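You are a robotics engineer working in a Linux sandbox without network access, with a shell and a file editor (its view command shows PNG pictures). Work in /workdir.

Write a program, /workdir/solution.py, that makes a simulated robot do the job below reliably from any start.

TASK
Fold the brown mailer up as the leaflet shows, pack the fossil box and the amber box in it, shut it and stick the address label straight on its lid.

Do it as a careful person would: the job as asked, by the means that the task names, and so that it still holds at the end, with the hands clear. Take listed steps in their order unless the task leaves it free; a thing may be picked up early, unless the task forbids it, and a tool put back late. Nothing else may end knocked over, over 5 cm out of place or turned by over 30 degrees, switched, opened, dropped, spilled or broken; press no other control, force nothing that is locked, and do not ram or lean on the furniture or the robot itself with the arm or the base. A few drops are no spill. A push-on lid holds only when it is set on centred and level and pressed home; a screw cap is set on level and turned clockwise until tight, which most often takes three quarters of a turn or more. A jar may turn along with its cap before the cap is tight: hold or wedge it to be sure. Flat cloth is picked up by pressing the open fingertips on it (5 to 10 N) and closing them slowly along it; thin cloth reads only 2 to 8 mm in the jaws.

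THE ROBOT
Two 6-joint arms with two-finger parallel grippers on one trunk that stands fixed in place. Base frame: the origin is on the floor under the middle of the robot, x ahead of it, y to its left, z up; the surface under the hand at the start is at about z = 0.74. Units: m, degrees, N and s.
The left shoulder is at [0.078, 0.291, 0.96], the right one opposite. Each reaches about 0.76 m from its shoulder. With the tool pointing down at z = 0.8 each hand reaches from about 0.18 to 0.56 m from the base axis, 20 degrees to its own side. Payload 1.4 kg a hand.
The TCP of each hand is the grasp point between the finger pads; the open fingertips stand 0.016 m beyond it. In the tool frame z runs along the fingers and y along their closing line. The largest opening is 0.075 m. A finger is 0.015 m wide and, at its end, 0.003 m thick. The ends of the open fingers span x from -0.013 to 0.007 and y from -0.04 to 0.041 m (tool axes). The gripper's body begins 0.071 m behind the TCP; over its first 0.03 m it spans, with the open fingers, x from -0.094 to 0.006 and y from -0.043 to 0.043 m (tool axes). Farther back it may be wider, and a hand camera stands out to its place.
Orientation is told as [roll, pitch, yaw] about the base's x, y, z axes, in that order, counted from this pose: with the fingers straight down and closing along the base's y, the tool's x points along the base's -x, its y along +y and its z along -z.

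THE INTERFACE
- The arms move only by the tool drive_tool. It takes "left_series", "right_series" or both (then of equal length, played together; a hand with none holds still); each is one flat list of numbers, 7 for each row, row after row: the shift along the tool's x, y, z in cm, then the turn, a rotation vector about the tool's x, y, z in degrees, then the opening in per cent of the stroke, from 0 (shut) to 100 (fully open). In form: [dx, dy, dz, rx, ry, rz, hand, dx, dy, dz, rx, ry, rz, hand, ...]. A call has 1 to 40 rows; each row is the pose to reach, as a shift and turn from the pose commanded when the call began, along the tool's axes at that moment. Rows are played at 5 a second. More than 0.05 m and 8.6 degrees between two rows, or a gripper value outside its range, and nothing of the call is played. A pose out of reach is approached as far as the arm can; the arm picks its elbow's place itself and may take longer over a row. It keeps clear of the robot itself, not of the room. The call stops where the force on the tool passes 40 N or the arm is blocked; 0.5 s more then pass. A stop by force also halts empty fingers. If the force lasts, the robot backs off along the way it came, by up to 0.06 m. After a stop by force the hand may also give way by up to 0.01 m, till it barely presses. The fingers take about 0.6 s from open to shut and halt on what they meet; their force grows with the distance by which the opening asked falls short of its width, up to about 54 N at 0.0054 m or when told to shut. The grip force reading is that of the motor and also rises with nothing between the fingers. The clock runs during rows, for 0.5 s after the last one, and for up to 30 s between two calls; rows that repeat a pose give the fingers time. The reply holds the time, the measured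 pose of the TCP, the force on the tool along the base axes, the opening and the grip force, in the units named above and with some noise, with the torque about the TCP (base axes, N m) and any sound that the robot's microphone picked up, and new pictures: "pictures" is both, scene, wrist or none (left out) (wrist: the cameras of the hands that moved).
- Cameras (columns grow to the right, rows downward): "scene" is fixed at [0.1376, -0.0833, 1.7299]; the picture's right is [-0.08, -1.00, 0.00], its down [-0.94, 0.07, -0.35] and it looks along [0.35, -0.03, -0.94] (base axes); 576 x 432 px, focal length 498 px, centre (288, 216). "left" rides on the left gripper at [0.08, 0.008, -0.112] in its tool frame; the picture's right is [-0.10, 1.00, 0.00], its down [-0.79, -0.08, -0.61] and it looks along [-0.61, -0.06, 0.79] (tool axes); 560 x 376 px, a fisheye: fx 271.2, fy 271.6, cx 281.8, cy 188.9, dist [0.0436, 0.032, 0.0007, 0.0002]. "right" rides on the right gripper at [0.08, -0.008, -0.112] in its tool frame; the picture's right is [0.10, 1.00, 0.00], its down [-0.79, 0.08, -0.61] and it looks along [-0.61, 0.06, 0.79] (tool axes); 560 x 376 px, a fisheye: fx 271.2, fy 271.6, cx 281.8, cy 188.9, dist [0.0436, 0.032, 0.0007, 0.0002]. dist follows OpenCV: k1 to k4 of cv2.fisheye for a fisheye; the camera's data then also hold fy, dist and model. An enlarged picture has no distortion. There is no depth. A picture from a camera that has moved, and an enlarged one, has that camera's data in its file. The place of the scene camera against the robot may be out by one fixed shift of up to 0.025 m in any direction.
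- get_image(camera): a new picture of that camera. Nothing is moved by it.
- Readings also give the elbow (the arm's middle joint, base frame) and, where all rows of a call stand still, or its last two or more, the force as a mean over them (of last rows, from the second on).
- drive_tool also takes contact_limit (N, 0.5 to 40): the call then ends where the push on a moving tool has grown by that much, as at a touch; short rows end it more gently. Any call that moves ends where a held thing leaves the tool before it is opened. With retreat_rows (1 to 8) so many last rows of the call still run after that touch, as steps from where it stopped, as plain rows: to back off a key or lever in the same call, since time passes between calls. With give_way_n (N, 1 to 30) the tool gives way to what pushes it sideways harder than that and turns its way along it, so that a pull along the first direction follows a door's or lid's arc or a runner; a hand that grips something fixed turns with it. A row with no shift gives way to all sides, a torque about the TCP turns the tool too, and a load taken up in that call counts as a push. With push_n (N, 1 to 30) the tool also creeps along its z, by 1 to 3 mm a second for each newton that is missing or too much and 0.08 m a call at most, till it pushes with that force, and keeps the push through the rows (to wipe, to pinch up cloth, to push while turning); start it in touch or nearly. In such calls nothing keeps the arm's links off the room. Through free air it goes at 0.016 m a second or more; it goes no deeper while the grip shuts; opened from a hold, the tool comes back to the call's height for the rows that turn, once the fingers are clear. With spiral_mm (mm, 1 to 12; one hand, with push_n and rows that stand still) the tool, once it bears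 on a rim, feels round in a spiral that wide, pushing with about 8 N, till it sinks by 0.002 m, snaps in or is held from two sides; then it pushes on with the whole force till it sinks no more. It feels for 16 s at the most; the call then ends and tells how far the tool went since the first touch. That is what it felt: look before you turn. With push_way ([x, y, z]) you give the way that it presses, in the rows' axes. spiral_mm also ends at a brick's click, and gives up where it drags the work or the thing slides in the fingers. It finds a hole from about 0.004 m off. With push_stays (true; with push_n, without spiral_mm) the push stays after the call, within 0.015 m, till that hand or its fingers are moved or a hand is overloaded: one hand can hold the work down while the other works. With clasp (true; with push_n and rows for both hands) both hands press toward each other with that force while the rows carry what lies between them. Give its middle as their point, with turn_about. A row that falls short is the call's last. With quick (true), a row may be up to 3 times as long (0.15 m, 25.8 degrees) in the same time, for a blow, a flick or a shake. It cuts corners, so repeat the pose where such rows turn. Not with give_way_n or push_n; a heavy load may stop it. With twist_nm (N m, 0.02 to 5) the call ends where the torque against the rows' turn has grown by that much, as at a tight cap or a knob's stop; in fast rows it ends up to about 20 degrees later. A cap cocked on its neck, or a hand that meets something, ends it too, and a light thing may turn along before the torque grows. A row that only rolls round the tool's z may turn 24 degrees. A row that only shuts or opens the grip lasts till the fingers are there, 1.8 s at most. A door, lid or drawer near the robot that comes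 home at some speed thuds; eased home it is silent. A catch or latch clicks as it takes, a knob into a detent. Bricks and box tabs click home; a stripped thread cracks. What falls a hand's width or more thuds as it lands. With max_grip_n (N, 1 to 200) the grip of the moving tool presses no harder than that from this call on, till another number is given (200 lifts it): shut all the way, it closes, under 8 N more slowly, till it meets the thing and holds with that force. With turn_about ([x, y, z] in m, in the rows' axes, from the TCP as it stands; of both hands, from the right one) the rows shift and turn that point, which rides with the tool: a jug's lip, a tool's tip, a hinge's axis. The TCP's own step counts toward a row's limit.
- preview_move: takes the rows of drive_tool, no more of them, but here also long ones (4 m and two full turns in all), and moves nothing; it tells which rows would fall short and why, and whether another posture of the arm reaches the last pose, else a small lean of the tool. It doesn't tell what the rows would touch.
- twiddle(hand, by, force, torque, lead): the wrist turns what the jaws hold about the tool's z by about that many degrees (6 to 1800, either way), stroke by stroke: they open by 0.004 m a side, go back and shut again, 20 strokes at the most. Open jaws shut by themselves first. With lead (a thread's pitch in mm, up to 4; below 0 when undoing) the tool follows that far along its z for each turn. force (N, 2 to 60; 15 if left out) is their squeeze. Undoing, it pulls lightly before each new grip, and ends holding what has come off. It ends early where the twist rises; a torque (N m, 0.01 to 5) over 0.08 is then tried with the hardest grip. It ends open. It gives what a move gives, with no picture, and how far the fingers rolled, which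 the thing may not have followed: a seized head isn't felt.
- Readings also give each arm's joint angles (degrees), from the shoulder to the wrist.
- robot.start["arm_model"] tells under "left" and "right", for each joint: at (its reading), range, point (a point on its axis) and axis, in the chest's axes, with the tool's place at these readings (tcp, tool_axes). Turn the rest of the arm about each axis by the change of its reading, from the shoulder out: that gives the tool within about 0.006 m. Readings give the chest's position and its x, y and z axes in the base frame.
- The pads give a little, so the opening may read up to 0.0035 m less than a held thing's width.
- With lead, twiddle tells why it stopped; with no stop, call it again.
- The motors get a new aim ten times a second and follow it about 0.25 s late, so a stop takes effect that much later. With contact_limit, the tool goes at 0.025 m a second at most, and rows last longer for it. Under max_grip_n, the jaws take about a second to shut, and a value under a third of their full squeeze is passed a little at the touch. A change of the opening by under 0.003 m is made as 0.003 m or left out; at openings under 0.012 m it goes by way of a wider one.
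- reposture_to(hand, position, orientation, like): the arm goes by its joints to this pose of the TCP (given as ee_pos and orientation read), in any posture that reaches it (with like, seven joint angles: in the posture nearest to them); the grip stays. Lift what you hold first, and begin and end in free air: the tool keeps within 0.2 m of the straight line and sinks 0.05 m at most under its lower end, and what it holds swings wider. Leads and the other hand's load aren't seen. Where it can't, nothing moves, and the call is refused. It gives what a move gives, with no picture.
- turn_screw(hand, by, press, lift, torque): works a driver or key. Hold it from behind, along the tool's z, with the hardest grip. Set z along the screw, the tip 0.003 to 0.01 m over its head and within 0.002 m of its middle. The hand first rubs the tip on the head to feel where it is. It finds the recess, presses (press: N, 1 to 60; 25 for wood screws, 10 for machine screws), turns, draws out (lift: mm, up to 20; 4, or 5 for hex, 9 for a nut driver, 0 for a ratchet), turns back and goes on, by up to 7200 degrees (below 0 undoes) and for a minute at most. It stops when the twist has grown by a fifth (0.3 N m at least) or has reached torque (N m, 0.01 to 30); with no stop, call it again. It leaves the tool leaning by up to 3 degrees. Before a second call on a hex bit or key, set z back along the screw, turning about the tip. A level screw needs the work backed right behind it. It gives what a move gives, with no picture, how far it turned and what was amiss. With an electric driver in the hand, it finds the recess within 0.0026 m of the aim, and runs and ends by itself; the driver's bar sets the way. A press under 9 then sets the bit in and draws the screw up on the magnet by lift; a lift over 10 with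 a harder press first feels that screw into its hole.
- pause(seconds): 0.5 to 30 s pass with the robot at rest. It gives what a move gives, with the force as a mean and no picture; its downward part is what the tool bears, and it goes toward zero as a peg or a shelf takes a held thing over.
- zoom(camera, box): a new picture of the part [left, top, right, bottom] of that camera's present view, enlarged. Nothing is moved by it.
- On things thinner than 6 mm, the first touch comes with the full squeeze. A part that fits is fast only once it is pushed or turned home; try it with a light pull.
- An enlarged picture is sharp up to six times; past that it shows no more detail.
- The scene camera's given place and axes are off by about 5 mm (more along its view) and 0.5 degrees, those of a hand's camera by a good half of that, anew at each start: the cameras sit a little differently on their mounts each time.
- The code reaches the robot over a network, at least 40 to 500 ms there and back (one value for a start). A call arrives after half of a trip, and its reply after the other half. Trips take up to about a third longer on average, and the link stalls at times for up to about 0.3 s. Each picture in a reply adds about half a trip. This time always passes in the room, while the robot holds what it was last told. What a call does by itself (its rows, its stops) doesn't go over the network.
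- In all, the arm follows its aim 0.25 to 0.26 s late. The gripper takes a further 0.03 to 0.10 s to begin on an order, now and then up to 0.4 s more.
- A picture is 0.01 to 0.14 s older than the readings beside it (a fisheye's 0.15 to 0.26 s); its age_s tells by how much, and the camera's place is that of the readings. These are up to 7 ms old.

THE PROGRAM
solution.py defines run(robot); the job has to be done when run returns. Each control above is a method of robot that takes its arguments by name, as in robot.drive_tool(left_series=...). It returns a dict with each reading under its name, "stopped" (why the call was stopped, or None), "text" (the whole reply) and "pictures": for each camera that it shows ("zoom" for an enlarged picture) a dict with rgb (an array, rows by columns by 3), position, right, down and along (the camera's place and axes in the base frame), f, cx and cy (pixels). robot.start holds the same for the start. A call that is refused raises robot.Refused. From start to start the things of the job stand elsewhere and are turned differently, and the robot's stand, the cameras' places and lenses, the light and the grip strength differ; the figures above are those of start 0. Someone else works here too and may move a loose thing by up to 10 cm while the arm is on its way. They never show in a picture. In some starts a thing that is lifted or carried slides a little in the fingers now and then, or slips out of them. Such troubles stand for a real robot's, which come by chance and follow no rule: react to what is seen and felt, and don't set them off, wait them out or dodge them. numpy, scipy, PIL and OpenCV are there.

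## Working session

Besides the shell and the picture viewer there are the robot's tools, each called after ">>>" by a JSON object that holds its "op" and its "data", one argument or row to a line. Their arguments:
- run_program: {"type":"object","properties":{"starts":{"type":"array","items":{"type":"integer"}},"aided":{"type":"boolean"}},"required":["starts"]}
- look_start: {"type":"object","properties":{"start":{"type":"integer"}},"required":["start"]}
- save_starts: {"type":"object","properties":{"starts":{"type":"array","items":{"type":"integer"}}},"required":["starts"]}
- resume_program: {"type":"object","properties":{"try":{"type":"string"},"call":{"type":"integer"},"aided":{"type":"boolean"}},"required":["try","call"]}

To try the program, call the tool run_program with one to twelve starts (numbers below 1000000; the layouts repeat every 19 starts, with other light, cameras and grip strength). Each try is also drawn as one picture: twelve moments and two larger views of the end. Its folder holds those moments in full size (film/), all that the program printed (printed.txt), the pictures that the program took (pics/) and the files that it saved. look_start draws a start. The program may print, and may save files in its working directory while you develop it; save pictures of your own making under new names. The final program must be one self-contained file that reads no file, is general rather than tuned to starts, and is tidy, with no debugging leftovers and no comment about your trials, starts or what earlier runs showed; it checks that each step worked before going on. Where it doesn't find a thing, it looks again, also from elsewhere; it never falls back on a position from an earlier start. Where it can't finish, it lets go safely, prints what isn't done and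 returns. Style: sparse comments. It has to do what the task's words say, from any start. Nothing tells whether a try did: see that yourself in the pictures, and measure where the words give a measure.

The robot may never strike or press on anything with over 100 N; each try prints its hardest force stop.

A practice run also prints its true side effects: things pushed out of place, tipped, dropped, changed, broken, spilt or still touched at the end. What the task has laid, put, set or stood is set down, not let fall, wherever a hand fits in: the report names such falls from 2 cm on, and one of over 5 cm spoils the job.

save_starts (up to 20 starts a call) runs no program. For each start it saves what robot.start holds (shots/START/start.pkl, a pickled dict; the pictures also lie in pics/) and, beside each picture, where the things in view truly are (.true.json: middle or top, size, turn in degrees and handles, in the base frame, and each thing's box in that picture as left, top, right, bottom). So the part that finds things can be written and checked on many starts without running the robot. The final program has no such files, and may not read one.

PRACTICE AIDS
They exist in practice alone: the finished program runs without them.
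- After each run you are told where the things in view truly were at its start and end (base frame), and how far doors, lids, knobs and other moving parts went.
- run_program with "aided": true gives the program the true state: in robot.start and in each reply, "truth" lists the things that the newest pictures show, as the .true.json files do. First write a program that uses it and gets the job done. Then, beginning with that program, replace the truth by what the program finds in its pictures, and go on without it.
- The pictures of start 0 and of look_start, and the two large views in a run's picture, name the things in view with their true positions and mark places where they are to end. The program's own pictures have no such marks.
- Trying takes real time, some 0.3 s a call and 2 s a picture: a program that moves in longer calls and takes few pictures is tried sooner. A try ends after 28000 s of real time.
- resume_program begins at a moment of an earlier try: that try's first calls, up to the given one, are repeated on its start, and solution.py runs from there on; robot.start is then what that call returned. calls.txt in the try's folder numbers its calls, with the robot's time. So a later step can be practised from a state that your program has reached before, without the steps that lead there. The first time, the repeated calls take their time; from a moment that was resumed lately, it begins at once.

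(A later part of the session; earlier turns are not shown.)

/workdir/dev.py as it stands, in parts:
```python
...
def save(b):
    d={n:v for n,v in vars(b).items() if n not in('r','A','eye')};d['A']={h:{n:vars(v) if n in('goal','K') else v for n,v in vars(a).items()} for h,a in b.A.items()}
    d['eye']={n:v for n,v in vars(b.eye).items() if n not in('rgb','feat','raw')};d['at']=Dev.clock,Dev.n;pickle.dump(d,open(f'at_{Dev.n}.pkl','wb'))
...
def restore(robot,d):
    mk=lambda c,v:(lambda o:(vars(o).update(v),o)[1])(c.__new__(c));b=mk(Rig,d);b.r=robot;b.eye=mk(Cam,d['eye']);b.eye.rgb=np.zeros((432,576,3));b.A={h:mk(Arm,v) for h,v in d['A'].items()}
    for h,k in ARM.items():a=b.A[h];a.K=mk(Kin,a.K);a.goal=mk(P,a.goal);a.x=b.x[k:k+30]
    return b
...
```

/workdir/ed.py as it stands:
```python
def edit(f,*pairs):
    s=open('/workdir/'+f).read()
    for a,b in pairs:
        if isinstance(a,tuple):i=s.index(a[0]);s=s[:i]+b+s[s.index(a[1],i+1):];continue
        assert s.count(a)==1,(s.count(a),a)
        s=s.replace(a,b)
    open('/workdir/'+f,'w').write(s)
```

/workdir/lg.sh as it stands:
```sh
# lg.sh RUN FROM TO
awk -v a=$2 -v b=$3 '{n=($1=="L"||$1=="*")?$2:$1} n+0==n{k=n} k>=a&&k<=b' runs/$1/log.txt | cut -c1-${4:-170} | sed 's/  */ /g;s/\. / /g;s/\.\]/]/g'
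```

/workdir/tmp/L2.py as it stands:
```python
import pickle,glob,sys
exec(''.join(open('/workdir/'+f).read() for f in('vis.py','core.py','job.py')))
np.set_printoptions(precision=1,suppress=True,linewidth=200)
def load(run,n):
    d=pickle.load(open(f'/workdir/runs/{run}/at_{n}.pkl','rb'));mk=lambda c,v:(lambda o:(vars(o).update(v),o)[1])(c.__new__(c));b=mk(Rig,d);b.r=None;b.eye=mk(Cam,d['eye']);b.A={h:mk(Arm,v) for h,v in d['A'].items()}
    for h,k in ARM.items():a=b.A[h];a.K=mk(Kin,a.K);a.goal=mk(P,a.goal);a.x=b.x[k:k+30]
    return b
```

```bash
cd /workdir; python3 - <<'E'
from ed import edit
edit('dev.py',("if n not in('r','A','eye')};d['A']","if n not in('r','A','eye')};d['put_back']=b.put_back and vars(b.put_back);d['A']"),
("b=mk(Rig,d);b.r=robot;","b=mk(Rig,d);b.put_back=d.get('put_back') and mk(P,d['put_back']);b.r=robot;"))
edit('tmp/L2.py',("b=mk(Rig,d);b.r=None;","b=mk(Rig,d);b.put_back=d.get('put_back') and mk(P,d['put_back']);b.r=None;"))
E
cat vis.py
```

```text
import re
from contextlib import suppress
from copy import copy
from functools import partial
from itertools import product
import cv2
import numpy as np
from scipy.ndimage import uniform_filter
from scipy.spatial.distance import cdist
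from scipy.spatial.transform import Rotation as Rot
rad=np.radians
def Rv(v): return Rot.from_rotvec(v).as_matrix()
def rv(R): return Rot.from_matrix(R).as_rotvec()
def Rx(a): return Rv([rad(a),0,0])
def Ry(a): return Rv([0,rad(a),0])
def Rz(a): return Rv([0,0,rad(a)])
UP=np.array([0,0,1.])
def unit(v): return v/np.linalg.norm(v,axis=-1,keepdims=True)
def frame(R=np.eye(3),p=(0,0,0)):
    T=np.eye(4);T[:3,:3]=R;T[:3,3]=p;return T
def app(T,P): return np.asarray(P,float)@T[:3,:3].T+T[:3,3]
inv=np.linalg.inv;norm=np.linalg.norm
CARD=2.8
def _panels():
    def sym(h): return h+[(x,-y) for x,y in h[::-1]]
    notch=[(-112.6+10*np.sin(a),10*np.cos(a)) for a in rad([0,30,60,85])]
    ear=[(56,82.4),(56.4,128.4),(60,132.2),(94.8,132.2),(108.5,107),(110.2,82.4)]
    wing=[(115.5,74.7),(116.5,82),(120,90),(126,98),(135,106.5),(146,114.5),(158.8,122.2),(192.4,122.2),(208.5,74.7)]
    P={'base':(None,0,0,sym([(-54,85.6),(54,85.6)])),
       'front':('base',0,-54,sym([(-54,82.4),(-112.6,82.4)]+notch)),
       'back':('base',0,54,sym([(54,82.4),(112.9,82.4)])),
       'lid':('back',0,112.9,sym([(112.9,74.7),(216,74.7)])),
       'tuck':('lid',0,216,sym([(216,69.3),(250,69.3),(258,66.5),(265,60),(268.4,50)]))}
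    for s,k in((1,'L'),(-1,'R')):
        m=lambda pts,sx=1:[(sx*x,s*y) for x,y in pts]
        tab=lambda c:[(c+9.5,207.2),(c+8,209.8),(c-8,209.8),(c-9.5,207.2)]
        P['earF'+k]=('front',1,s*82.4,m(ear,-1));P['earB'+k]=('back',1,s*82.4,m(ear))
        P['wing'+k]=('lid',1,s*74.7,m(wing))
        P['outer'+k]=('base',1,s*85.6,m([(-54,85.6),(-55,90),(-55,144.7),(55,144.7),(55,90),(54,85.6)]))
        P['top'+k]=('outer'+k,1,s*144.7,m([(-51,144.7),(51,144.7),(51,151.5),(-51,151.5)]))
        P['inner'+k]=('top'+k,1,s*151.5,m([(-51,151.5),(51,151.5),(48,207.2)]+tab(28)+tab(-28)+[(-48,207.2)]))
    return P
PANELS=_panels(); NAMES=list(PANELS)
SLOTS=[[(x+a*11.1,y+b*2.15) for a,b in((-1,-1),(1,-1),(1,1),(-1,1))] for x in(-28.2,28.2) for y in(-78.7,78.7)]
MAP=np.full((1700,1800),-1,np.int16)
def _cell(P): return (np.asarray(P)[...,:2]+[130,225])*4
for i,n in enumerate(NAMES): cv2.fillPoly(MAP,[np.round((_cell(PANELS[n][3])[:,::-1]-.5)*16).astype('i4')],i,shift=4)
for sl in SLOTS: cv2.fillPoly(MAP,[np.round((_cell(sl)[:,::-1]-.5)*16).astype('i4')],-1,shift=4)
def panel_at(P):
    c=np.clip(np.nan_to_num(_cell(P)),0,[1699,1799]).astype(int); return MAP[c[...,0],c[...,1]]
def fold(ang):
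    T={}
    for n,(par,ax,at,_) in PANELS.items():
        if par is None: T[n]=np.eye(4);continue
        a=rad(ang.get(n,0))*np.sign(at); c,s=np.cos(a),np.sin(a)
        R=np.eye(3);R[ax,ax]=R[2,2]=c;R[2,ax]=s;R[ax,2]=-s
        p=np.array([0,0,CARD/2]);p[ax]=at
        T[n]=T[par]@frame(R,p-R@p)
    return T
def _edges(step=2.5):
    E=[]
    for i,poly in [(i,PANELS[n][3]) for i,n in enumerate(NAMES)]+[(0,s) for s in SLOTS]:
        poly=np.array(poly,float)
        for a,b in zip(poly,np.roll(poly,-1,0)):
            L=np.linalg.norm(b-a);k=int(round(L/step))
            for t in(np.arange(k)+.5)/max(k,1):
                p=a+(b-a)*t;d=(b-a)/L;n=np.array([d[1],-d[0]])
                if panel_at(p+n*.8)==i:n=-n
                E.append([i,*p,*n,panel_at(p+n*.8),panel_at(p+n*3.2)])
    return np.array(E)
EDGES=_edges()
def cast(T,eye,dirs,skip=None):
    best=np.full(dirs.shape[:-1],np.inf);who=np.full(best.shape,-1)
    for i,n in enumerate(NAMES):
        Ti=inv(T[n]);o=app(Ti,eye);d=dirs@Ti[:3,:3].T
        t=(CARD/2-o[2])/np.where(abs(d[...,2])<1e-9,1e-9,d[...,2])
        ok=(t>0)&(t<best)&(panel_at(o+t[...,None]*d)==i)
        if skip is not None: ok&=skip!=i
        best=np.where(ok,t,best);who[ok]=i
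    return best,who
class Cam:
    def __init__(s,c):
        U,_,V=np.linalg.svd(np.c_[c['right'],c['down'],c['along']])
        s.T=frame(U@V,np.array(c['position'])*1000);s.rgb=c['rgb'];s.raw=c
        s.f=np.array([c['f'],c.get('fy',c['f'])]);s.c=np.array([c['cx'],c['cy']])-.5
        s.k=c.get('dist') if c.get('model')=='fisheye' else None
        L=np.log(cv2.GaussianBlur(s.rgb.astype('f4'),(0,0),.7)+4)
        s.feat=np.dstack([L[...,0]-L[...,2],L.mean(2),L[...,0]-L[...,1]])
        s.grain=np.median(abs(s.feat[2:,:,0]-s.feat[:-2,:,0])*np.exp(s.feat[1:-1,:,1]))
    def evidence(s,a,b,inner,outer,on_card):
        """How much the step from a to b looks like the card's edge."""
        tint=b[...,0]-a[...,0];light=abs(b[...,1]-a[...,1]);noise=s.grain*np.exp(-np.maximum(a[...,1],b[...,1]))
        g=np.where(on_card,light/.1,np.maximum(tint-1.5*noise,0)/.05+light/.25)-noise/.1
        return g*(inner[...,0]>s.card-.16)*((outer[...,0]>s.card-.16)|(outer[...,1]>inner[...,1]+.3))
    def px(s,P):
        xy=P[...,:2];z=P[...,2:]
        if s.k is None: return s.c+s.f*xy/np.maximum(z,1e-3)
        r=np.linalg.norm(xy,axis=-1,keepdims=True)+1e-9;t=np.arctan2(r,z);u=t*t;k=s.k
        return s.c+s.f*xy/r*t*(1+u*(k[0]+u*(k[1]+u*(k[2]+u*k[3]))))
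    def ray(s,uv):
        m=(np.asarray(uv,float)-s.c)/s.f
        if s.k is None: return unit(np.concatenate([m,np.ones_like(m[...,:1])],-1))
        r=np.linalg.norm(m,axis=-1,keepdims=True)+1e-9;t=r.copy();k=s.k
        for _ in range(8):u=t*t;t=r/(1+u*(k[0]+u*(k[1]+u*(k[2]+u*k[3]))))
        return np.concatenate([m/r*np.sin(t),np.cos(t)],-1)
    def sample(s,uv,img=None):
        uv=np.clip(uv,-1e4,1e4).astype('f4')
        return cv2.remap(s.feat if img is None else img,uv[...,0],uv[...,1],cv2.INTER_LINEAR,borderMode=cv2.BORDER_REPLICATE)
    def inside(s,uv,m=2):
        h,w=s.rgb.shape[:2];return (uv[...,0]>m)&(uv[...,0]<w-1-m)&(uv[...,1]>m)&(uv[...,1]<h-1-m)
def twist(x): return frame(Rv(x[3:6]/200),x[:3])
def dot(a,b): return (a*b).sum(-1,keepdims=True)
HINGES=NAMES[1:]
PARENT=[-1]+[NAMES.index(PANELS[n][0]) for n in HINGES]
def _line(i): return [i]+_line(PARENT[i]) if i>0 else []
OWNER=EDGES[:,0].astype(int);SLOT=(abs(EDGES[:,1])<45)&(abs(abs(EDGES[:,2])-78.7)<3)
CARRIED=np.array([[j in _line(i) for j in range(1,len(NAMES))] for i in OWNER])
CREASE=np.array([i if k>=0 and PARENT[i]==k else k if k>0 and PARENT[k]==i else 0 for i,k in EDGES[:,[0,5]].astype(int)])
class Outline:
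    """The mailer's visible edges in one picture; y = camera twist (6) and crease angles."""
    def __init__(s,cam,C0,y,use=True):
        C=twist(y)@C0;eye=inv(C)[:3,3];T=fold(dict(zip(HINGES,y[6:])));TT=np.array([T[n] for n in NAMES]);A=TT[OWNER];up=A[:,:3,2]
        P=A[:,:3,0]*EDGES[:,1:2]+A[:,:3,1]*EDGES[:,2:3]+up*CARD/2+A[:,:3,3];n=A[:,:3,0]*EDGES[:,3:4]+A[:,:3,1]*EDGES[:,4:5]
        view=unit(eye-P);facing=np.sign(dot(view,up));bend=np.clip(np.r_[0,y[6:]][CREASE],0,110)[:,None]
        hollow=(bend>20)&(facing>0);side=np.where((dot(view,n)>0)&~hollow&~SLOT[:,None],-facing,facing)
        P=P+CARD/2*(side*up-hollow*n*np.tan(rad(bend/2)));t=np.cross(n,up);out=np.cross(t,view)
        ok=use&(norm(out,axis=1)>.3)&cam.inside(cam.px(app(C,P)),6)&(app(C,P)[:,2]>20)&((CREASE==0)|(bend[:,0]>20))
        out=unit(out)*np.sign(dot(out,n+side*up*~hollow));i=np.flatnonzero(ok)
        i=i[np.diff(np.cumsum(np.minimum(norm(cam.px(app(C,P[i]+t[i]*2.5))-cam.px(app(C,P[i])),axis=1)/6,1))//1,prepend=0)>0];dist=norm(P[i]-eye,axis=1)
        depth,who=cast(T,eye,np.stack([P[i],P[i]+out[i]*2.5])-eye,np.stack([OWNER[i],0*i-1]))
        level=(abs(dot(TT[who[1],:3,2],up[i]))[:,0]>.9)&((depth[1]-1)*dist<15)
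        keep=(depth[0]>1-3/dist)&((who[1]<0)|~level|SLOT[i]);i=i[keep];s.on_card=(who[1][keep]>=0)|SLOT[i];s.weight=np.where(s.on_card&~SLOT[i],.6,1);s.i=i;s.cam=cam
        Pc=app(C,P[i]);s.uv=cam.px(Pc);s.t=unit(cam.px(app(C,P[i]+t[i]*.5))-s.uv);s.n=s.t[:,::-1]*[1,-1]
        s.n*=np.sign(dot(cam.px(app(C,P[i]+out[i]*.5))-s.uv,s.n));s.P=P[i];s.Pc=Pc;s.C=C;s.T=T
        s.weight/=np.maximum(1-cdist(s.uv,s.uv)/6,0).sum(1)
    def jacobian(s,n=None):
        G=np.hstack([dot(s.cam.px(s.Pc+e*.01)-s.uv,s.n if n is None else n)/.01 for e in np.eye(3)]);cols=[]
        for name in HINGES:
            _,ax,at,_=PANELS[name];pivot=np.array([0,0,CARD/2]);pivot[ax]=at
            axis=s.T[name][:3,1-ax]*np.sign(at)*(2*ax-1)*rad(1)
            cols.append(dot(G@s.C[:3,:3],np.cross(axis,s.P-app(s.T[name],pivot))))
        return np.hstack([G,np.cross(s.Pc,G)/200,np.hstack(cols)*CARRIED[s.i]])
    def match(s,w):
        """Offset of the best edge within w pixels, its strength, and whether the spot is in view."""
        d=np.arange(-w-3,w+3.1,.5);line=s.uv[:,None]+s.n[:,None]*d[:,None]
        f=np.mean([s.cam.sample(line+s.t[:,None]*a) for a in(-2,0,2)],0)
        g=s.cam.evidence(f[:,4:-8],f[:,8:-4],f[:,:-12],f[:,12:],s.on_card[:,None]);d=d[6:-6]
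        k=(np.minimum(g,1+g/4)*np.exp(-.5*(d/w)**2)).argmax(1);r=np.arange(len(k));m=np.clip(k,1,len(d)-2)
        a,b,c=g[r,m-1],g[r,m],g[r,m+1]
        return d[m]+.5*np.clip(.5*(a-c)/np.minimum(a-2*b+c,-1e-6),-1,1),b*(k==m),f[:,0,0]>s.cam.card-.18
    def score(s,w):
        if len(s.i)==0:return 0
        off,g,seen=s.match(w);hit=np.clip(2*g-.6,0,1)*np.exp(-.5*(off/w)**2)
        return ((1.3*hit-.3)*s.weight*seen).sum()
def refine(outline,y,y0,W0,widths):
    for w in widths:
        o=outline(y)
        if len(o.i)<10:return y,0*W0,0,0
        off,g,seen=o.match(w);J=o.jacobian()[g>.5];off=off[g>.5];dy=0*y;sg=max(.5,w/5)
        for _ in range(4):
            r=J@dy-off;W=1/(1+(r/sg)**2)**2/(3*sg)**2;H=J.T@(J*W[:,None])
            dy=dy-np.linalg.solve(H+W0,J.T@(W*r)+W0@(y+dy-y0))
        y=y+dy
    hits=(abs(r)<1).sum();return y,H,hits,hits/max(np.sum(seen),1)
RNG=np.random.default_rng(0)
def edge_distances(cam):
    """Distance to the nearest edge of card, for each of 12 directions."""
    h,w=cam.rgb.shape[:2];uv=np.dstack(np.meshgrid(np.arange(w),np.arange(h))).astype('f4');G=[]
    N=np.array([[np.cos(a),np.sin(a)] for a in rad(np.arange(0,360,30))],'f4')
    for n in N[:6]:
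        f=np.mean([cam.sample(uv+n[::-1]*np.float32([a,-a])) for a in(-2,0,2)],0);f=[cam.sample(uv+n*k,f) for k in(-1,1,-3,3)]
        G.append([cam.evidence(*f,False),cam.evidence(f[1],f[0],f[3],f[2],False)])
    G=np.concatenate(np.swapaxes(G,0,1));top=G.max(0)*.85
    return np.array([cv2.distanceTransform((~((g>.6)&(g>top)&(g>=cam.sample(uv+n,g))&(g>=cam.sample(uv-n,g)))).astype('u1'),cv2.DIST_L2,3) for g,n in zip(G,N)])
def search(o,D,y0,S,count=2500):
    """A few good poses within the prior, by annealed sampling."""
    Ju,Jv=(o.jacobian(e) for e in np.eye(2));layer=np.round(np.arctan2(o.n[:,1],o.n[:,0])/rad(30)).astype(int)%12
    L=np.linalg.cholesky(S);Ju,Jv=(Ju@L).astype('f4'),(Jv@L).astype('f4');H=(Ju.T@Ju+Jv.T@Jv)/len(Ju);e,V=np.linalg.eigh(H)
    Z=RNG.standard_normal((count,len(y0))).astype('f4')
    for s in np.geomspace(np.clip(e.sum()**.5/2,3,12),1.5,7):
        u=np.clip(o.uv[:,0]+Z@Ju.T+.5,0,D.shape[2]-1).astype(int);v=np.clip(o.uv[:,1]+Z@Jv.T+.5,0,D.shape[1]-1).astype(int)
        best=Z[np.argsort((Z*Z).sum(1)/2-1/(1+(D[layer,v,u]/s)**2)@o.weight)[:count//25]]
        Z=np.repeat(best,25,0);Z+=RNG.standard_normal(Z.shape)*np.minimum(.5,.5*s/np.sqrt(abs(e)+1e-9))*RNG.random((count,1))@V.T
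    return y0+best[[0,1,5,20]]@L.T
def best_angle(cam,C0,y,j,middle,sd):
    """The state with crease j at the angle that fits best."""
    pixels=abs(Outline(cam,C0,y).jacobian()[:,6+j]);step=np.clip(5/max(np.percentile(pixels,97),.1),1,3) if len(pixels) else 3
    tries=[np.r_[y[:6+j],a,y[7+j:]] for a in np.arange(max(-36,middle-4*sd),min(175,middle+4*sd),step)]
    return max(tries,key=lambda y:Outline(cam,C0,y).score(4)-min(((y[6+j]-middle)/sd)**2/2,4),default=y)
def fit_mailer(cam,C0,y0,S):
    W0=inv(S);sd=np.sqrt(np.diag(S));cost=lambda y:(y-y0)@W0@(y-y0)/2
    o=Outline(cam,C0,y0)
    if len(o.i)<10:return y0,0*W0,0,0
    inner=cam.sample((o.uv-o.n*12)[None])[0,:,0];inner=inner[inner>.2]
    if len(inner)<10:return y0,0*W0,0,0
    cam.card=np.percentile(inner,35);firm=~(CARRIED&(sd[6:]>4)).any(1);o=Outline(cam,C0,y0,firm)
    starts=[y0]
    if len(o.i)>10:starts+=list(search(o,edge_distances(cam),y0,S))
    y=max((refine(lambda y:Outline(cam,C0,y,firm),np.where(sd>4*np.r_[[99]*6,[1]*16],y0,y),y0,W0,(6,4,3))[0] for y in starts),key=lambda y:Outline(cam,C0,y,firm).score(2)-cost(y))
    for j in np.flatnonzero(sd[6:]>4):y=best_angle(cam,C0,y,j,y0[6+j],sd[6+j])
    return refine(lambda y:Outline(cam,C0,y),y,y0,W0,(5,3,2,2))
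def densify(P,step):
    P=np.asarray(P,float);d=np.r_[0,np.cumsum(np.linalg.norm(np.diff(P,axis=0),axis=1))]
    return np.array([np.interp(np.arange(0,d[-1],step),d,c) for c in P.T]).T
FINGER_OUTLINE=densify([(-22.5,0,-1),(-17.2,0,5.6),(-13.6,0,9.8),(-9,0,14.4),(-6,0,16.2),(2.5,0,16.4),(4,1.2,16),(4,2.1,15.5),(4,5.7,-4)],1)
def camera_place(cam,mount,width):
    rows,rhs=[],[]
    for side in(-1,1):
        at=lambda P:cam.px(app(inv(mount),(np.array(P)+[0,width/2,0])*[1,side,1]))
        uv=at(FINGER_OUTLINE);t=unit(np.gradient(uv,axis=0));n=np.c_[t[:,1],-t[:,0]]*side;shift=np.zeros(2)
        for reach,step in((50,2),(3,.25)):
            g=np.arange(-reach,reach+.1,step);S=shift+np.stack(np.meshgrid(g,g),-1).reshape(-1,1,2)
            d=cam.sample(uv+S+n*step/2+n)[...,0]-cam.sample(uv+S-n*step/2-n)[...,0]
            score=np.tanh(d/.3).mean(1);shift=S[score.argmax(),0]
        d=mount[:3,:3]@cam.ray(at([4,1.2,16])+shift);A=np.eye(3)-np.outer(d,d)
        rows.append(A);rhs.append(A@[4,side*(width/2+1.2),16])
    A,y=np.vstack(rows),np.concatenate(rhs);o=np.linalg.lstsq(A,y,rcond=None)[0]
    return o,np.abs(A@o-y).max(),score.max()
TABLE=740
FOSSIL,AMBER,LABEL='fossil box','amber box','address label'
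SIZE={FOSSIL:(70,50,17),AMBER:(66,46,17),LABEL:(75,70,0)};FOOT={FOSSIL:745,AMBER:745,LABEL:815}
def ramp(v,a,b): return np.clip((v-a)/(b-a),0,1)
def rectangle(length,width,x=0): return np.array([(x+a*length/2,b*width/2) for a,b in((-1,-1),(1,-1),(1,1),(-1,1))])
def wood(feat): return np.median(feat[(feat[...,0]>.3)&(feat[...,1]>3.5)],0)
def likeness(feat,name,table):
    tint,light,red=np.moveaxis(feat,-1,0);grey=ramp(tint,table[0]*.75,table[0]*.45)
    if name==FOSSIL:return ramp(tint,-.08,-.3)*ramp(light,table[1]-1.6,table[1]-1.2)
    if name==AMBER:return ramp(red,table[2]+.05,table[2]+.17)*ramp(tint,table[0],table[0]+.2)
    return grey*(2*ramp(light,table[1]-.5,table[1]+.1)-1)
class Block:
    """The silhouette of a box or the label in one picture; y = camera twist (6) and the edges' bloom."""
    def __init__(s,cam,C0,y,name):
        C=twist(y)@C0;length,width,height=SIZE[name];s.cam=cam
        corners=app(C,[(*p,z) for p in rectangle(length,width) for z in(0,height)])
        hull=corners[cv2.convexHull((corners[:,:2]/np.maximum(corners[:,2:],1)).astype('f4'),returnPoints=False)[:,0]];Pc,t=[],[]
        for a,b in zip(hull,np.roll(hull,-1,0)):
            k=int(norm(cam.px(a)-cam.px(b))/4);Pc+=[a+(b-a)*(j+1)/(k+1) for j in range(k)];t+=[unit(b-a)]*k
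        Pc,t=np.reshape(Pc,(-1,3)),np.reshape(t,(-1,3));s.i=np.flatnonzero(cam.inside(cam.px(Pc),6));s.Pc=Pc[s.i];s.uv=cam.px(s.Pc)
        s.t=unit(cam.px(s.Pc+t[s.i]*.5)-s.uv);s.n=s.t[:,::-1]*[1,-1];s.n*=np.sign(dot(s.n,s.uv-cam.px(corners.mean(0))));s.bloom=3*y[6]*s.n
    def jacobian(s):
        G=np.hstack([dot(s.cam.px(s.Pc+e*.01)-s.uv,s.n)/.01 for e in np.eye(3)]);return np.c_[G,np.cross(s.Pc,G)/200,np.full(len(G),3)]
    def step(s,uv,w): return s.cam.sample(uv-s.n*w,s.cam.like)-s.cam.sample(uv+s.n*w,s.cam.like)
    def match(s,w):
        d=np.arange(-w,w+.1,.5);line=s.uv+s.bloom+s.n*d[:,None,None];g=np.mean([s.step(line+s.t*a,k) for a in(-1.5,0,1.5) for k in(1,2)],0)
        k=(g*np.exp(-.3*(d[:,None]/w)**2)).argmax(0);r=np.arange(len(k));m=np.clip(k,1,len(d)-2);a,b,c=g[m-1,r],g[m,r],g[m+1,r]
        return d[m]+.5*np.clip(.5*(a-c)/np.minimum(a-2*b+c,-1e-6),-1,1),2*b*(k==m),k>=0
def fit_thing(cam,C0,y0,S,name):
    cam.like=likeness(cam.feat,name,wood(cam.feat)).astype('f4');outline=lambda y:Block(cam,C0,y,name);o=outline(y0)
    if len(o.i)<10:return y0,0*S,0,0
    centre=C0[:3,3];J=np.array([cam.px(app(twist(e*.01),centre))-cam.px(centre) for e in np.eye(7)]).T/.01;V=J@S@J.T
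    g=np.linspace(-3.5,3.5,45);Z=np.stack(np.meshgrid(g,g),-1).reshape(-1,2);shift=Z@np.linalg.cholesky(V).T
    score=np.mean([o.step(o.uv+shift[:,None],k) for k in(2,4,7)],(0,2))-.01*(Z*Z).sum(1)
    return refine(outline,y0+S@J.T@np.linalg.solve(V,shift[score.argmax()]),y0,inv(S),(9,6,4,3,2))
CELL=3
GRID=np.stack(np.meshgrid(np.arange(0,850,CELL),np.arange(-620,620,CELL),indexing='ij'),-1)
def top_view(cam,C,z):
    uv=cam.px(app(inv(C),np.dstack([GRID,GRID[...,0]*0+z])));return cam.sample(uv),cam.inside(uv)
def paint(polygons,yaw,half):
    mask=np.zeros((2*half+1,2*half+1),'u1')
    for p in polygons:cv2.fillPoly(mask,[np.round((np.array(p)@Rz(yaw)[:2,:2].T/CELL+half)[:,::-1]*16).astype('i4')],1,shift=4)
    return mask
def best_match(template,yaws,allowed):
    """Score, x, y and yaw of the best place for a template, which yields pairs of an image and a mask to average it over."""
    found=[]
    for yaw in yaws:
        score=sum(cv2.filter2D(image.astype('f4'),-1,mask/mask.sum(),borderType=cv2.BORDER_CONSTANT) for image,mask in template(yaw))*allowed
        found.append((score.max(),*GRID.reshape(-1,2)[score.argmax()],yaw))
    return max(found)
def grown(mask,k): return cv2.dilate(mask,cv2.getStructuringElement(cv2.MORPH_ELLIPSE,(2*k+1,2*k+1)))
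def spot_mailer(cam,C,ang,near):
    top,seen=top_view(cam,C,TABLE);table=wood(top[seen]);tint=top[...,0];known=seen&(tint>table[0]*.45)&(tint<table[0]+.3)
    blur=lambda v:cv2.GaussianBlur(v.astype('f4'),(0,0),15);image=np.tanh((blur(tint*known)/(blur(known)+1e-3)-tint)/.06)*known
    T=fold(ang);panels=[app(T[n],[(*p,CARD) for p in PANELS[n][3]]) for n in NAMES];eye=C[:3,3]-[*near,TABLE]
    def template(yaw):
        e=eye@Rz(yaw);mask=paint([(e+(p-e)*e[2]/(e[2]-p[:,2:]))[:,:2] for p in panels],yaw,100)
        return(image,mask&grown(1-mask,5)),(-image,grown(mask,5)-mask)
    return best_match(template,range(-60,61,3),norm(GRID-near,axis=-1)<260)
def spot_board(cam,C):
    top,seen=top_view(cam,C,TABLE);grey=abs(likeness(top,LABEL,wood(top[seen])))**.3*seen
    def template(yaw):
        board=paint([rectangle(40,400,20)],yaw,85);return(grey,board),(-grey,paint([rectangle(70,470,5)],yaw,85)&(1-board))
    return best_match(template,range(-30,31,3),(GRID[...,0]>450)&(abs(GRID[...,1])<250))
def spot_edge(cam,C):
    top,seen=top_view(cam,C,TABLE);bare=(top[...,0]>wood(top[seen])[0]*.5)&seen
    return GRID[(bare[:,abs(GRID[0,:,1])<200].mean(1)>.6).argmax(),0,0]
def spot_thing(cam,C,name,allowed=1):
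    length,width,height=SIZE[name];top,seen=top_view(cam,C,FOOT[name]+height*.7);image=likeness(top,name,wood(top[seen]))*seen
    def template(yaw):
        mask=paint([rectangle(length,width)],yaw,55)
        if name!=LABEL:return(image,mask&grown(1-mask,4)),(-image,grown(mask,5)-mask)
        feeder=paint([rectangle(105,105,45)],yaw,55)|mask
        return(image*.7,mask),(-image*.7,feeder-mask),(-abs(image)*.7,grown(feeder,20)-grown(feeder,9))
    return best_match(template,range(-90,90,5),allowed)
```

```bash
cd /workdir; ls runs | tail -14 | tr '\n' ' '; bash lg.sh 089_start22 172 225 200
```

```text
087_start1 088_start1 089_start20 089_start21 089_start22 089_start23 089_start24 089_start25 089_start26 089_start27 089_start28 089_start29 089_start30 089_start36  173 turn_ear<front_ear l [-34 106 30] err [-3.2 -0.5 -1.8] F [0.2 0.3 0.7] w 0.0
 174 turn_ear<front_ear l [-59 156 130] err [-1 1.5 0.5] F [ 0.3 -0.5 -0.6] w 0.0
 L 175 left 139/0.62 [384 -9 -18] err [-8.4 -1.3 0.3] tip [ 0.6 -0.7 -0.5] back=87(84) lid=-3 earFL=84(87) earBL=80 wingL=6(-0) earBR=-9(-10)
 L 177 scene 196/0.72 [384 -9 -18] err [-8.5 -1.5 0.2] back=87(84) earFL=84(87) earBL=80(84) wingL=7 earBR=-9(-10)
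* 177 folding in the left front ear ok [384 -9 -18] back=87(84) earFL=84(87) earBL=80(84) wingL=7 earBR=-9(-10)
 178 flick<<genexpr> l [ -5 216 35] err [-0.8 0.6 1.8] F [ 0.3 -0.1 -1 ] w 30.1
 L 179 left 180/0.64 [384 -9 -18] err [-7.7 -1.4 0.2] tip [-1.2 -3.1 0.8] back=87(84) earFL=87(87) earBL=80(84) wingL=7 earBR=-9(-10)
 180 flick<<genexpr> l [ -5 216 12] err [-0.2 0.9 1.4] F [ 0.2 -0.2 -0.8] w 30.1
 181 flick<<genexpr> l [ -5 216 -1] err [0 0.9 2.4] F [ 0.3 -0.2 -1.3] w 30.1
 182 flick<<genexpr> l [ -5 207 1] err [0.4 2 0.5] F [ 0 -2.3 -1.3] w 30.4
 183 flick<<genexpr> l [ -5 207 1] err [0.7 1.6 0.5] F [-0 -3.3 -4.2] w 30.4
 184 flick<<genexpr> l [ -4 169 69] err [-0.7 2.4 -1.2] F [-0 -2.7 -1.3] w 30.1
 185 flick<<genexpr> l [ -4 215 37] err [-0.2 -0.3 0.8] F [ 0.1 0 -0.4] w 30.1
 L 186 left 186/0.66 [385 -9 -18] err [-7.2 -1.4 0.1] tip [ 0.1 -2.3 0.5] back=87(84) earFL=87(87) earBL=81(84) wingL=7 topL=20(19) earBR=-9(-10)
 L 187 scene 202/0.72 [385 -10 -18] err [-7.3 -1.6 0.1] back=87(84) earFL=87(87) earBL=81(84) wingL=7 topL=20(19) earBR=-9(-10)
 188 under<lift_side l [ -5 215 52] err [-4.6 0.1 -2.1] F [ 0.5 -0 0.5] w 30.1
 L 189 left 194/0.62 [385 -9 -18] err [-7.2 -1.2 0.1] tip [-0.4 -0.7 -0.3] back=87(84) earFL=87(87) earBL=81(84) wingL=7 topL=20(19) earBR=-9(-10)
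 190 under<lift_side l [ -5 215 30] err [-0.8 0.3 0.1] F [ 0.2 -0.1 -0.2] w 30.1
 191 under<lift_side l [ -5 215 7] err [0 0.2 1.2] F [ 0.2 -0.1 -0.6] w 30.1
 192 under<lift_side l [ -5 196 7] err [1.1 1.4 0.3] F [-0.1 -1.1 0.5] w 30.1
 193 under<lift_side l [ -5 152 55] err [6.3 2.3 3.2] F [-0.7 -1.7 0.1] w 30.1
 194 lift_side<close_side l [ -5 153 56] err [5.7 3.5 3.1] F [-0.4 -0.9 0.7] w 5.8
 195 lift_side<close_side l [ -5 153 56] err [5.5 1.2 3.2] F [-0.4 -0.4 0.8] w 1.9
 196 lift_side<close_side l [ -5 86 103] err [ 5.6 -5.9 1.9] F [-0.8 -3.1 0.9] w 1.9
 198 lift_side<close_side l [ -5 170 122] err [-0.8 0.2 -0.6] F [ 0.1 -0 0.1] w 24.0
 199 lift_side<close_side l [ -5 211 103] err [-1.6 -1 -2.1] F [-0.2 0.3 0.8] w 24.0
 L 200 left 115/0.51 [385 -9 -18] err [-7.3 -1 0.1] tip [ 1.3 -2 1.4] back=86(83) earFL=87(87) earBL=81 wingL=7(-0) outerL=46(45) topL=17(22) earBR=-9(-10)
 L 201 scene 247/0.59 [385 -9 -18] err [-7.4 -1.1 0.1] back=86(83) earFL=87(87) earBL=81 wingL=7(-0) outerL=47(45) topL=17(22) earBR=-9(-10)
 202 roll_side<close_side l [ -5 150 57] err [-0.2 -0 -0.5] F [-0 0.1 0.2] w 44.2
 203 roll_side<close_side l [-5 58 68] err [ 0.5 -1 3.3] F [ 0.5 -2.5 -3.5] w 44.2
 TEXT ['stopped in row 8 (left hand): the held thing left the tool; the commanded pose is now the measured one']
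 207 play<roll_side r [-55 -54 3] err [1.6 4.8 5.5] F [ 0.4 1 -23.4] w 1.9
 208 roll_side<close_side l [-5 87 35] err [1.9 2.3 4.7] F [ 1.2 -5.5 -6 ] w 20.2
 209 turn_down<close_side l [-5 74 12] err [-4.8 4.6 -1.7] F [ 0.7 -3.7 -0.5] w 27.5
 210 lock_side<close_side l [-5 82 14] err [-4.1 1.1 -2.8] F [ 0.2 -0 0.7] w 9.0
 211 lock_side<close_side l [-5 82 14] err [-3.6 2.5 -2.7] F [ 0 -0.3 0.7] w 9.0
 212 lock_side<close_side l [-5 82 12] err [-2.4 0.7 -3.5] F [ 6.4 0.1 -24.1] w 9.0
 213 lock_side<close_side l [-5 82 7] err [-2.2 0.5 1.2] F [ 5.1 -0.2 -21.8] w 8.3
 214 lock_side<close_side l [-5 82 12] err [-0.4 -1 -0.3] F [-0 0.2 0.2] w 26.2
 215 lock_side<close_side l [-5 82 14] err [-1.2 3.1 -2 ] F [-0.4 -0.4 1 ] w 9.0
 216 lock_side<close_side l [-5 82 14] err [-0.7 2.3 -2.2] F [-0.6 -0.3 1.3] w 9.0
 217 lock_side<close_side l [-5 82 12] err [-0.3 0.3 -5 ] F [ 5.2 0.3 -25.2] w 9.0
 218 lock_side<close_side l [-5 82 7] err [0.8 0.8 1.6] F [ 4.4 -0.2 -21 ] w 8.3
 219 lock_side<close_side l [-5 82 12] err [-0.9 1.4 -0.8] F [-0 -0.2 0.2] w 26.9
 220 lock_side<close_side l [-18 82 14] err [ 6.7 4.1 -1.1] F [-2.4 -0.7 3.1] w 9.0
 221 lock_side<close_side l [-18 82 14] err [ 6.1 2.4 -0.9] F [-2.3 -0.3 3 ] w 8.6
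 222 lock_side<close_side l [-18 82 12] err [ 6 1.5 -2 ] F [ 4.3 -0 -25 ] w 8.6
 223 lock_side<close_side l [-18 82 7] err [7 1.1 4.4] F [ 3.6 -0.4 -21 ] w 8.6
 224 lock_side<close_side l [-18 82 12] err [ 5.3 -2.9 2 ] F [-0.9 0.4 0.6] w 26.2
 225 lock_side<close_side l [ 8 82 14] err [-10.3 3.1 0.4] F [ 2.7 -0.4 -3.5] w 9.0
```

```bash
cd /workdir; bash lg.sh 089_start22 226 260 200 | head -50; ls runs/089_start22 | head -80 | tr '\n' ' '; ls runs/089_start22/film; sed -n 200,232p runs/089_start22/calls.txt | cut -c1-140
```

```text
 226 lock_side<close_side l [ 8 82 14] err [-9.6 2.6 0.2] F [ 2.5 -0.5 -3.3] w 9.0
 227 lock_side<close_side l [ 8 82 12] err [-9 0.3 -7 ] F [ 7.1 0.3 -26.8] w 9.0
 228 lock_side<close_side l [ 8 82 7] err [-7.5 0.3 0.9] F [ 6.3 -0.2 -23.1] w 8.3
 229 lock_side<close_side l [ 8 82 12] err [-5.3 -0.3 -0.6] F [ 1.2 0.1 -1.3] w 26.6
 230 lock_side<close_side l [-30 82 84] err [ 0.5 0.7 -0.1] F [-0.2 -0.1 0.2] w 26.6
* 231 rolling the left side wall NOT OK [385 -9 -18] back=86(83) earFL=87(87) earBL=81 wingL=7(-0) outerL=88(45) topL=80(22) innerL=95(1) earBR=-9(-10)
 233 close_side<loud l [-5 74 14] err [-15.7 2.4 42.5] F [ 15.5 -2.4 -32.2] w 42.6
 234 lock_side<close_side l [-5 82 14] err [-13.2 11.8 41.3] F [ 14.2 -0.9 -29.5] w 11.5
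 235 lock_side<close_side l [-5 82 14] err [-12.1 10.1 43.5] F [ 15.9 -2.5 -32.7] w 12.5
 TEXT ['stopped in row 4 (left hand): the force on the tool passed its limit at 43 N (the readings are from after the stop); the commanded pose is now the measured one']
 239 play<lock_side r [-55 -54 3] err [3.8 6.9 6.2] F [ 0 0.5 -22.7] w 2.2
* TROUBLE 239 rolling the left side wall : stopped in row 4 (left hand): the force on the tool passed its limit at 43 N (the readings are from after the stop); the commanded pose is now the measured o
 240 withdraw<recover l [-21 96 58] err [ 0.5 -0.2 0.4] F [-0 0 -0.1] w 25.3
 L 242 scene 153/0.52 [389 -8 -19] err [-8.5 0 -0.7] back=87(87) earFL=87(85) earBL=81(84) wingL=7 outerL=87(40) topL=79 innerL=95 earBR=-9(-10)
 244 close_side<loud l [-5 74 14] err [-15.6 1.3 40.5] F [ 14.7 -2 -30.2] w 43.5
 TEXT ['stopped in row 2 (left hand): the force on the tool passed its limit at 40 N (the readings are from after the stop); the commanded pose is now the measured one']
 248 play<lock_side r [-58 -58 3] err [6.8 9.1 6.3] F [ -0.6 -0.5 -21 ] w 2.2
* TROUBLE 248 rolling the left side wall : stopped in row 2 (left hand): the force on the tool passed its limit at 40 N (the readings are from after the stop); the commanded pose is now the measured o
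 249 withdraw<recover l [-18 97 59] err [ 2.2 -0.3 0.6] F [-0.4 -0 0.2] w 25.6
 L 251 scene 200/0.63 [392 -8 -19] err [-7.6 -1.9 -1.3] back=88(87) earFL=87(83) earBL=81(84) wingL=6 outerL=89(36) topL=81 innerL=97 earBR=-9(-10)
* END 251 Unfinished('rolling the left side wall') [('fold_side', 799), ('work', 638), ('attempt', 978), ('attempt', 587)]
* truth front=89 earBR=-10 back=87 earFL=83 earBL=84
at_0.pkl at_104.pkl at_11.pkl at_119.pkl at_142.pkl at_148.pkl at_160.pkl at_166.pkl at_177.pkl at_23.pkl at_231.pkl at_242.pkl at_48.pkl at_71.pkl at_92.pkl calls.txt film film.png fit_003.pkl fit_006.pkl fit_008.pkl fit_010.pkl fit_011.pkl fit_013.pkl fit_014.pkl fit_018.pkl fit_019.pkl fit_023.pkl fit_025.pkl fit_030.pkl fit_037.pkl fit_038.pkl fit_040.pkl fit_047.pkl fit_048.pkl fit_050.pkl fit_055.pkl fit_068.pkl fit_069.pkl fit_070.pkl fit_073.pkl fit_078.pkl fit_080.pkl fit_092.pkl fit_094.pkl fit_097.pkl fit_099.pkl fit_104.pkl fit_106.pkl fit_107.pkl fit_111.pkl fit_112.pkl fit_114.pkl fit_115.pkl fit_119.pkl fit_121.pkl fit_126.pkl fit_128.pkl fit_142.pkl fit_146.pkl fit_147.pkl fit_151.pkl fit_158.pkl fit_160.pkl fit_166.pkl fit_168.pkl fit_175.pkl fit_177.pkl fit_179.pkl fit_186.pkl fit_187.pkl fit_189.pkl fit_200.pkl fit_201.pkl fit_242.pkl fit_251.pkl log.txt pics printed.txt solution.py 00_0s.png
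01_19s.png
02_46s.png
03_86s.png
04_110s.png
05_144s.png
06_185s.png
07_277s.png
08_344s.png
09_492s.png
10_610s.png
11_700s.png
200 540.3 s get_image
201 541.4 s zoom
202 544.9 s drive_tool
203 549.1 s drive_tool
204 551.9 s drive_tool
205 552.7 s reposture_to
206 553.6 s reposture_to
207 556.3 s drive_tool
208 557.1 s drive_tool
209 560.4 s drive_tool
210 563.2 s drive_tool
211 565.1 s drive_tool
212 570.4 s drive_tool
213 572.7 s drive_tool
214 576.2 s drive_tool
215 578.7 s drive_tool
216 580.5 s drive_tool
217 586.0 s drive_tool
218 588.5 s drive_tool
219 592.2 s drive_tool
220 594.6 s drive_tool
221 596.5 s drive_tool
222 602.0 s drive_tool
223 604.4 s drive_tool
224 607.9 s drive_tool
225 610.4 s drive_tool
226 612.3 s drive_tool
227 617.8 s drive_tool
228 620.2 s drive_tool
229 623.9 s drive_tool
230 626.4 s drive_tool
231 632.9 s drive_tool
232 641.7 s drive_tool
```

```bash
cd /workdir; for s in 20 21 23 24 25 26 27 28 29 30 36; do echo == $s; grep -E "roll_side<close_side [lr]|turn_down|TEXT.*click" runs/089_start$s/log.txt | sed 's/  */ /g;s/\. / /g;s/<close_side//' | cut -c1-120; done
```

```text
== 20
 248 roll_side r [ -5 -152 56.] err [ 0.1 -0.6 -0.7] F [-0.1 0.1 0.2] w 44.2
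 249 roll_side r [ -5 -58 68.] err [-3.6 3.7 -0.9] F [ 0 0.8 -1.8] w 44.5
 254 roll_side r [ -5 -87 35.] err [-2.2 -0.8 2.6] F [ 1.3 5.1 -5.2] w 20.2
 255 turn_down r [ -5 -74 12.] err [-1.6 -1.6 3 ] F [ 1.1 3.4 -2.1] w 28.5
 TEXT ['heard: click, click']
 335 roll_side l [ -5 151 57.] err [-0.6 -0.5 -0.2] F [-0 0.3 0.2] w 43.5
 336 roll_side l [-5 58 68.] err [ 1 -3.4 1.8] F [-0.9 -0 -1.4] w 43.8
 341 roll_side l [-5 87 35.] err [ 2.2 -2.8 5 ] F [ 0.9 -4.8 -5.6] w 20.2
 342 turn_down l [-5 74 12.] err [ 0.8 -1.7 2.9] F [ 0.6 -3 -1.6] w 27.2
 TEXT ['heard: click, click']
== 21
 281 roll_side r [ -5 -151 58.] err [-0.1 -0.1 1.2] F [ 0.4 0.4 -0.6] w 43.7
 282 roll_side r [ -5 -58 68.] err [-1.8 1.8 -0.2] F [ 0 1.4 -2.1] w 43.7
 287 roll_side r [ -5 -87 35.] err [-0.8 -0.4 2.4] F [ 0.9 5 -4.8] w 20.6
 288 turn_down r [ -5 -74 12.] err [-1.8 -0.7 4.3] F [ 1.5 3.4 -2.9] w 29.0
 TEXT ['heard: click, click']
 368 roll_side l [ -5 150 58.] err [-1.5 -0 0.4] F [ 0.7 -0.6 -0.6] w 44.1
 369 roll_side l [-5 58 68.] err [-0.3 -2.3 -0.2] F [-0.7 -0.6 -1.4] w 44.4
 370 roll_side l [-5 87 35.] err [-1 -1.6 3.7] F [ 1.7 -4.8 -6.4] w 21.3
 371 turn_down l [-5 74 12.] err [-6.1 -2.2 -3.6] F [ 0.5 -2.3 0.9] w 28.0
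 TEXT ['heard: click, click']
== 23
 317 roll_side r [ -5 -152 56.] err [-2.4 -0.2 -0.7] F [ 0.6 0.6 -0.6] w 44.0
 318 roll_side r [ -5 -58 68.] err [0 0.3 0.2] F [-0.1 1.9 -2.3] w 44.0
 323 roll_side r [ -5 -87 35.] err [ 1.8 -0.1 5 ] F [ 0.6 5.3 -5.3] w 21.0
 326 play<turn_down l [-57 57 3.] err [ 9.4 -4.6 9.2] F [ 0 -0.2 -23.9] w 2.2
* TROUBLE 327 rolling the right side wall : stopped in row 10 (left hand): the force on the tool passed its limit at 40 
 332 roll_side r [ -5 -111 74.] err [-0.8 -1.6 -1.7] F [ 0.2 0.5 -0.2] w 42.6
 333 roll_side r [ -5 -58 66.] err [11.4 29.4 43 ] F [-4.2 -7.1 3.4] w 42.6
 334 roll_side r [ -5 -87 35.] err [-0.4 33.7 8.2] F [-0.6 -1.2 0 ] w 21.0
 339 roll_side r [ -5 -134 70.] err [ 0.2 0.2 -0.2] F [-0.2 -0.5 0.4] w 43.1
 340 roll_side r [ -5 -58 67.] err [ 8 21.1 31.8] F [-1.6 -2.9 -2 ] w 42.6
 341 roll_side r [ -5 -87 35.] err [ 5.9 34.6 14.5] F [-1.1 -0.7 -1.4] w 21.8
== 24
 203 roll_side r [ -5 -151 57.] err [-2.2 -0.9 -0.8] F [ 0.8 1.3 -1.1] w 43.9
 204 roll_side r [ -5 -58 68.] err [-2.1 1.9 0.8] F [ 0.3 1.5 -2.3] w 44.2
 205 roll_side r [ -5 -87 35.] err [-1.3 -1.9 1.7] F [ 0.8 5.2 -4.7] w 22.3
 206 turn_down r [ -5 -74 12.] err [-0.2 -3.1 9.8] F [ 1.7 4.3 -5.3] w 26.9
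 TEXT ['heard: click, click']
 287 roll_side l [ -5 152 56.] err [ 0.3 1.4 -1.1] F [-0 -0.3 0.2] w 44.4
 288 roll_side l [-5 58 68.] err [ 0 -3.6 1.2] F [-0.6 -0.6 -1.7] w 44.4
 289 roll_side l [-5 87 35.] err [ 0.3 -1.6 4 ] F [ 0.9 -4.6 -4.9] w 22.1
 290 turn_down l [-5 74 12.] err [ 1.4 -0.3 11.5] F [ 2.4 -3.6 -5.4] w 26.6
 TEXT ['heard: click, click']
== 25
 253 roll_side r [ -5 -151 57.] err [-2.8 -4.3 -4.3] F [ 0.8 1.8 -0.8] w 43.8
 254 roll_side r [ -5 -58 68.] err [-1.2 1.5 0.8] F [ 0.1 1.6 -2.3] w 43.8
 259 roll_side r [ -5 -87 35.] err [ 0 -1 3.9] F [ 0.7 5.3 -4.9] w 21.2
 260 turn_down r [ -5 -74 12.] err [ 0.4 -1 7.5] F [ 0.9 3.8 -2.9] w 28.2
 TEXT ['heard: click, click']
 324 roll_side l [ -5 154 55.] err [ 0.3 1.1 -0.5] F [ 0 -0.2 0 ] w 43.6
 325 roll_side l [-5 58 68.] err [-0.7 -2.3 -1.2] F [-0.6 -0.9 -1.6] w 43.8
 330 roll_side l [-5 87 35.] err [-0.5 -0.6 1.2] F [ 0.5 -4.6 -3.9] w 20.4
 331 turn_down l [-5 74 12.] err [0.2 0.7 8.7] F [ 2.9 -3.2 -6 ] w 26.8
 TEXT ['heard: click, click']
== 26
 367 roll_side r [ -5 -150 58.] err [-0.1 -1 -0.4] F [ 0.3 0.9 -0.6] w 44.1
 368 roll_side r [ -5 -58 68.] err [-1.1 0.9 0.5] F [ 0.2 1.9 -2.4] w 44.1
 369 roll_side r [ -5 -87 35.] err [-0.3 -1.3 2.3] F [ 0.5 5.1 -4.4] w 21.8
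 370 turn_down r [ -5 -74 12.] err [-0.3 -1.3 1.4] F [ 0.2 3.3 -0.7] w 29.0
 TEXT ['heard: click, click']
 441 roll_side l [ -5 154 55.] err [ 0 0.8 -0.6] F [ 0 -0.2 0 ] w 44.1
 442 roll_side l [-5 58 68.] err [-1.1 -1.9 -0 ] F [-0.2 -1.2 -1.9] w 44.1
 443 roll_side l [-5 87 35.] err [-1.3 0.1 1.6] F [ 0.9 -4.8 -4.6] w 22.1
 444 turn_down l [-5 74 12.] err [-1.8 0.3 4.7] F [ 1.7 -3.4 -3.5] w 28.6
 TEXT ['heard: click, click']
== 27
 213 roll_side l [ -5 151 57.] err [-2.8 -1.6 0.7] F [ 0.7 -0.1 -0.7] w 44.0
 214 roll_side l [-5 58 68.] err [2.4 0.1 3.3] F [ 0.5 -3.5 -4 ] w 44.0
 219 roll_side l [-5 87 35.] err [ 2 -1.2 7.2] F [ 1.6 -5.6 -7.5] w 21.3
 220 turn_down l [-5 74 12.] err [-4.7 -0.2 -2.5] F [ 0.6 -2.7 0.5] w 28.1
 TEXT ['heard: click, click']
 297 roll_side r [ -5 -154 54.] err [ 0.2 -0.8 -1.3] F [-0.3 -0.2 0.5] w 44.0
 298 roll_side r [ -5 -58 68.] err [-1.3 2.2 0.5] F [-0.2 0.9 -1.8] w 44.0
 299 roll_side r [ -5 -87 35.] err [0 3.2 3.8] F [ 0.7 4.5 -4.5] w 21.9
 300 turn_down r [ -5 -74 12.] err [-1.1 3 1.8] F [ 0.5 2.7 -0.7] w 27.8
 TEXT ['heard: click, click']
== 28
 266 roll_side r [ -5 -149 59.] err [-2 -0.5 -1.8] F [0.3 0.2 0.1] w 43.7
 267 roll_side r [ -5 -58 68.] err [-0.5 2.8 1.8] F [-0.1 1.3 -2.3] w 44.1
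 272 roll_side r [ -5 -87 35.] err [ 2 -0.6 5.5] F [ 0.7 5.2 -5 ] w 21.1
 273 turn_down r [ -5 -74 12.] err [ 1.9 -1.4 8 ] F [ 1 3.7 -2.9] w 28.1
 TEXT ['heard: click, click']
 343 roll_side l [ -5 152 55.] err [-0.7 2 -0.8] F [ 0.7 -1.2 -0.6] w 44.1
 344 roll_side l [-5 58 68.] err [-1.4 -3.4 0.7] F [-0.5 -0.2 -1.5] w 44.1
 349 roll_side l [-5 87 35.] err [-2 -3.1 1.5] F [ 1.1 -4.3 -4.8] w 21.1
 350 turn_down l [-5 74 12.] err [-3.6 -1.9 4.1] F [ 2.7 -2.9 -5.1] w 27.7
 TEXT ['heard: click, click']
== 29
 265 roll_side r [ -5 -150 57.] err [-2.7 -1.6 -3.3] F [0.3 0.4 0.2] w 44.3
 266 roll_side r [ -5 -58 68.] err [ 9.2 -18.5 -2.3] F [ 2 9.8 -6.6] w 43.9
 271 roll_side r [ -5 -87 35.] err [7.4 0.2 8.7] F [ 0 5.3 -5.3] w 20.9
 272 turn_down r [ -5 -74 12.] err [2 0.9 2.5] F [-0 3 -0.6] w 28.8
 TEXT ['heard: click, click']
 342 roll_side l [ -5 151 57.] err [-0 -1 -0.3] F [-0.4 0.7 0.6] w 44.3
 343 roll_side l [-5 58 68.] err [-1.4 -1.7 0.3] F [ 0 -1.4 -2.2] w 44.3
 344 roll_side l [-5 87 35.] err [0.1 0.2 1.6] F [ 0.5 -4.8 -4.2] w 21.2
 345 turn_down l [-5 74 12.] err [-0.3 0.9 2.8] F [ 0.9 -3.4 -2.1] w 27.0
 TEXT ['heard: click, click']
== 30
 222 roll_side l [ -5 151 57.] err [0.2 0.2 0.6] F [ 0.1 -0.2 -0.3] w 43.7
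 223 roll_side l [-5 58 68.] err [-2.2 -3 -0.2] F [-0.1 -0.9 -1.9] w 43.9
 224 roll_side l [-5 87 35.] err [-1.6 -1.3 2.3] F [ 1 -4.6 -4.5] w 21.6
 225 turn_down l [-5 74 12.] err [-2 -1.3 1.3] F [ 0.8 -2.9 -1 ] w 28.8
 TEXT ['heard: click, click']
 306 roll_side r [ -5 -150 58.] err [-1.5 -1.5 -0 ] F [ 1.1 1.7 -1.3] w 44.2
 307 roll_side r [ -5 -58 68.] err [-2 4.9 -0.8] F [-1.3 -1.6 0.2] w 44.2
 312 roll_side r [ -5 -87 35.] err [-2.9 3.5 2.6] F [ 1.4 4.5 -5.1] w 20.9
 313 turn_down r [ -5 -74 12.] err [-3.9 3.2 2.8] F [ 1.6 2.8 -2.2] w 29.3
 TEXT ['heard: click, click']
== 36
 229 roll_side l [ -5 151 58.] err [-0.5 0.5 -0.8] F [ 0.1 -0.2 0.1] w 43.7
 230 roll_side l [-5 58 68.] err [-2.7 -1.2 -1.3] F [ 0.1 -1.3 -1.9] w 43.7
 235 roll_side l [-5 87 35.] err [-2.2 0.6 1.9] F [ 1.4 -5.1 -5.6] w 20.8
 236 turn_down l [-5 74 12.] err [-2 0.5 5.2] F [ 2.3 -3.4 -4.8] w 28.8
 TEXT ['heard: click, click']
 308 roll_side r [ -5 -149 59.] err [-0.7 0.2 -0.7] F [-0.1 -0.3 0.3] w 44.0
 309 roll_side r [ -5 -58 68.] err [-2.7 0.3 0.5] F [ 1 3 -3.5] w 44.0
 314 roll_side r [ -5 -87 35.] err [-2.6 4.9 4.1] F [ 1.3 4.4 -4.9] w 20.5
 315 turn_down r [ -5 -74 12.] err [-2.3 4.9 6.3] F [ 1.5 2.8 -2.7] w 28.5
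 TEXT ['heard: click, click']
```

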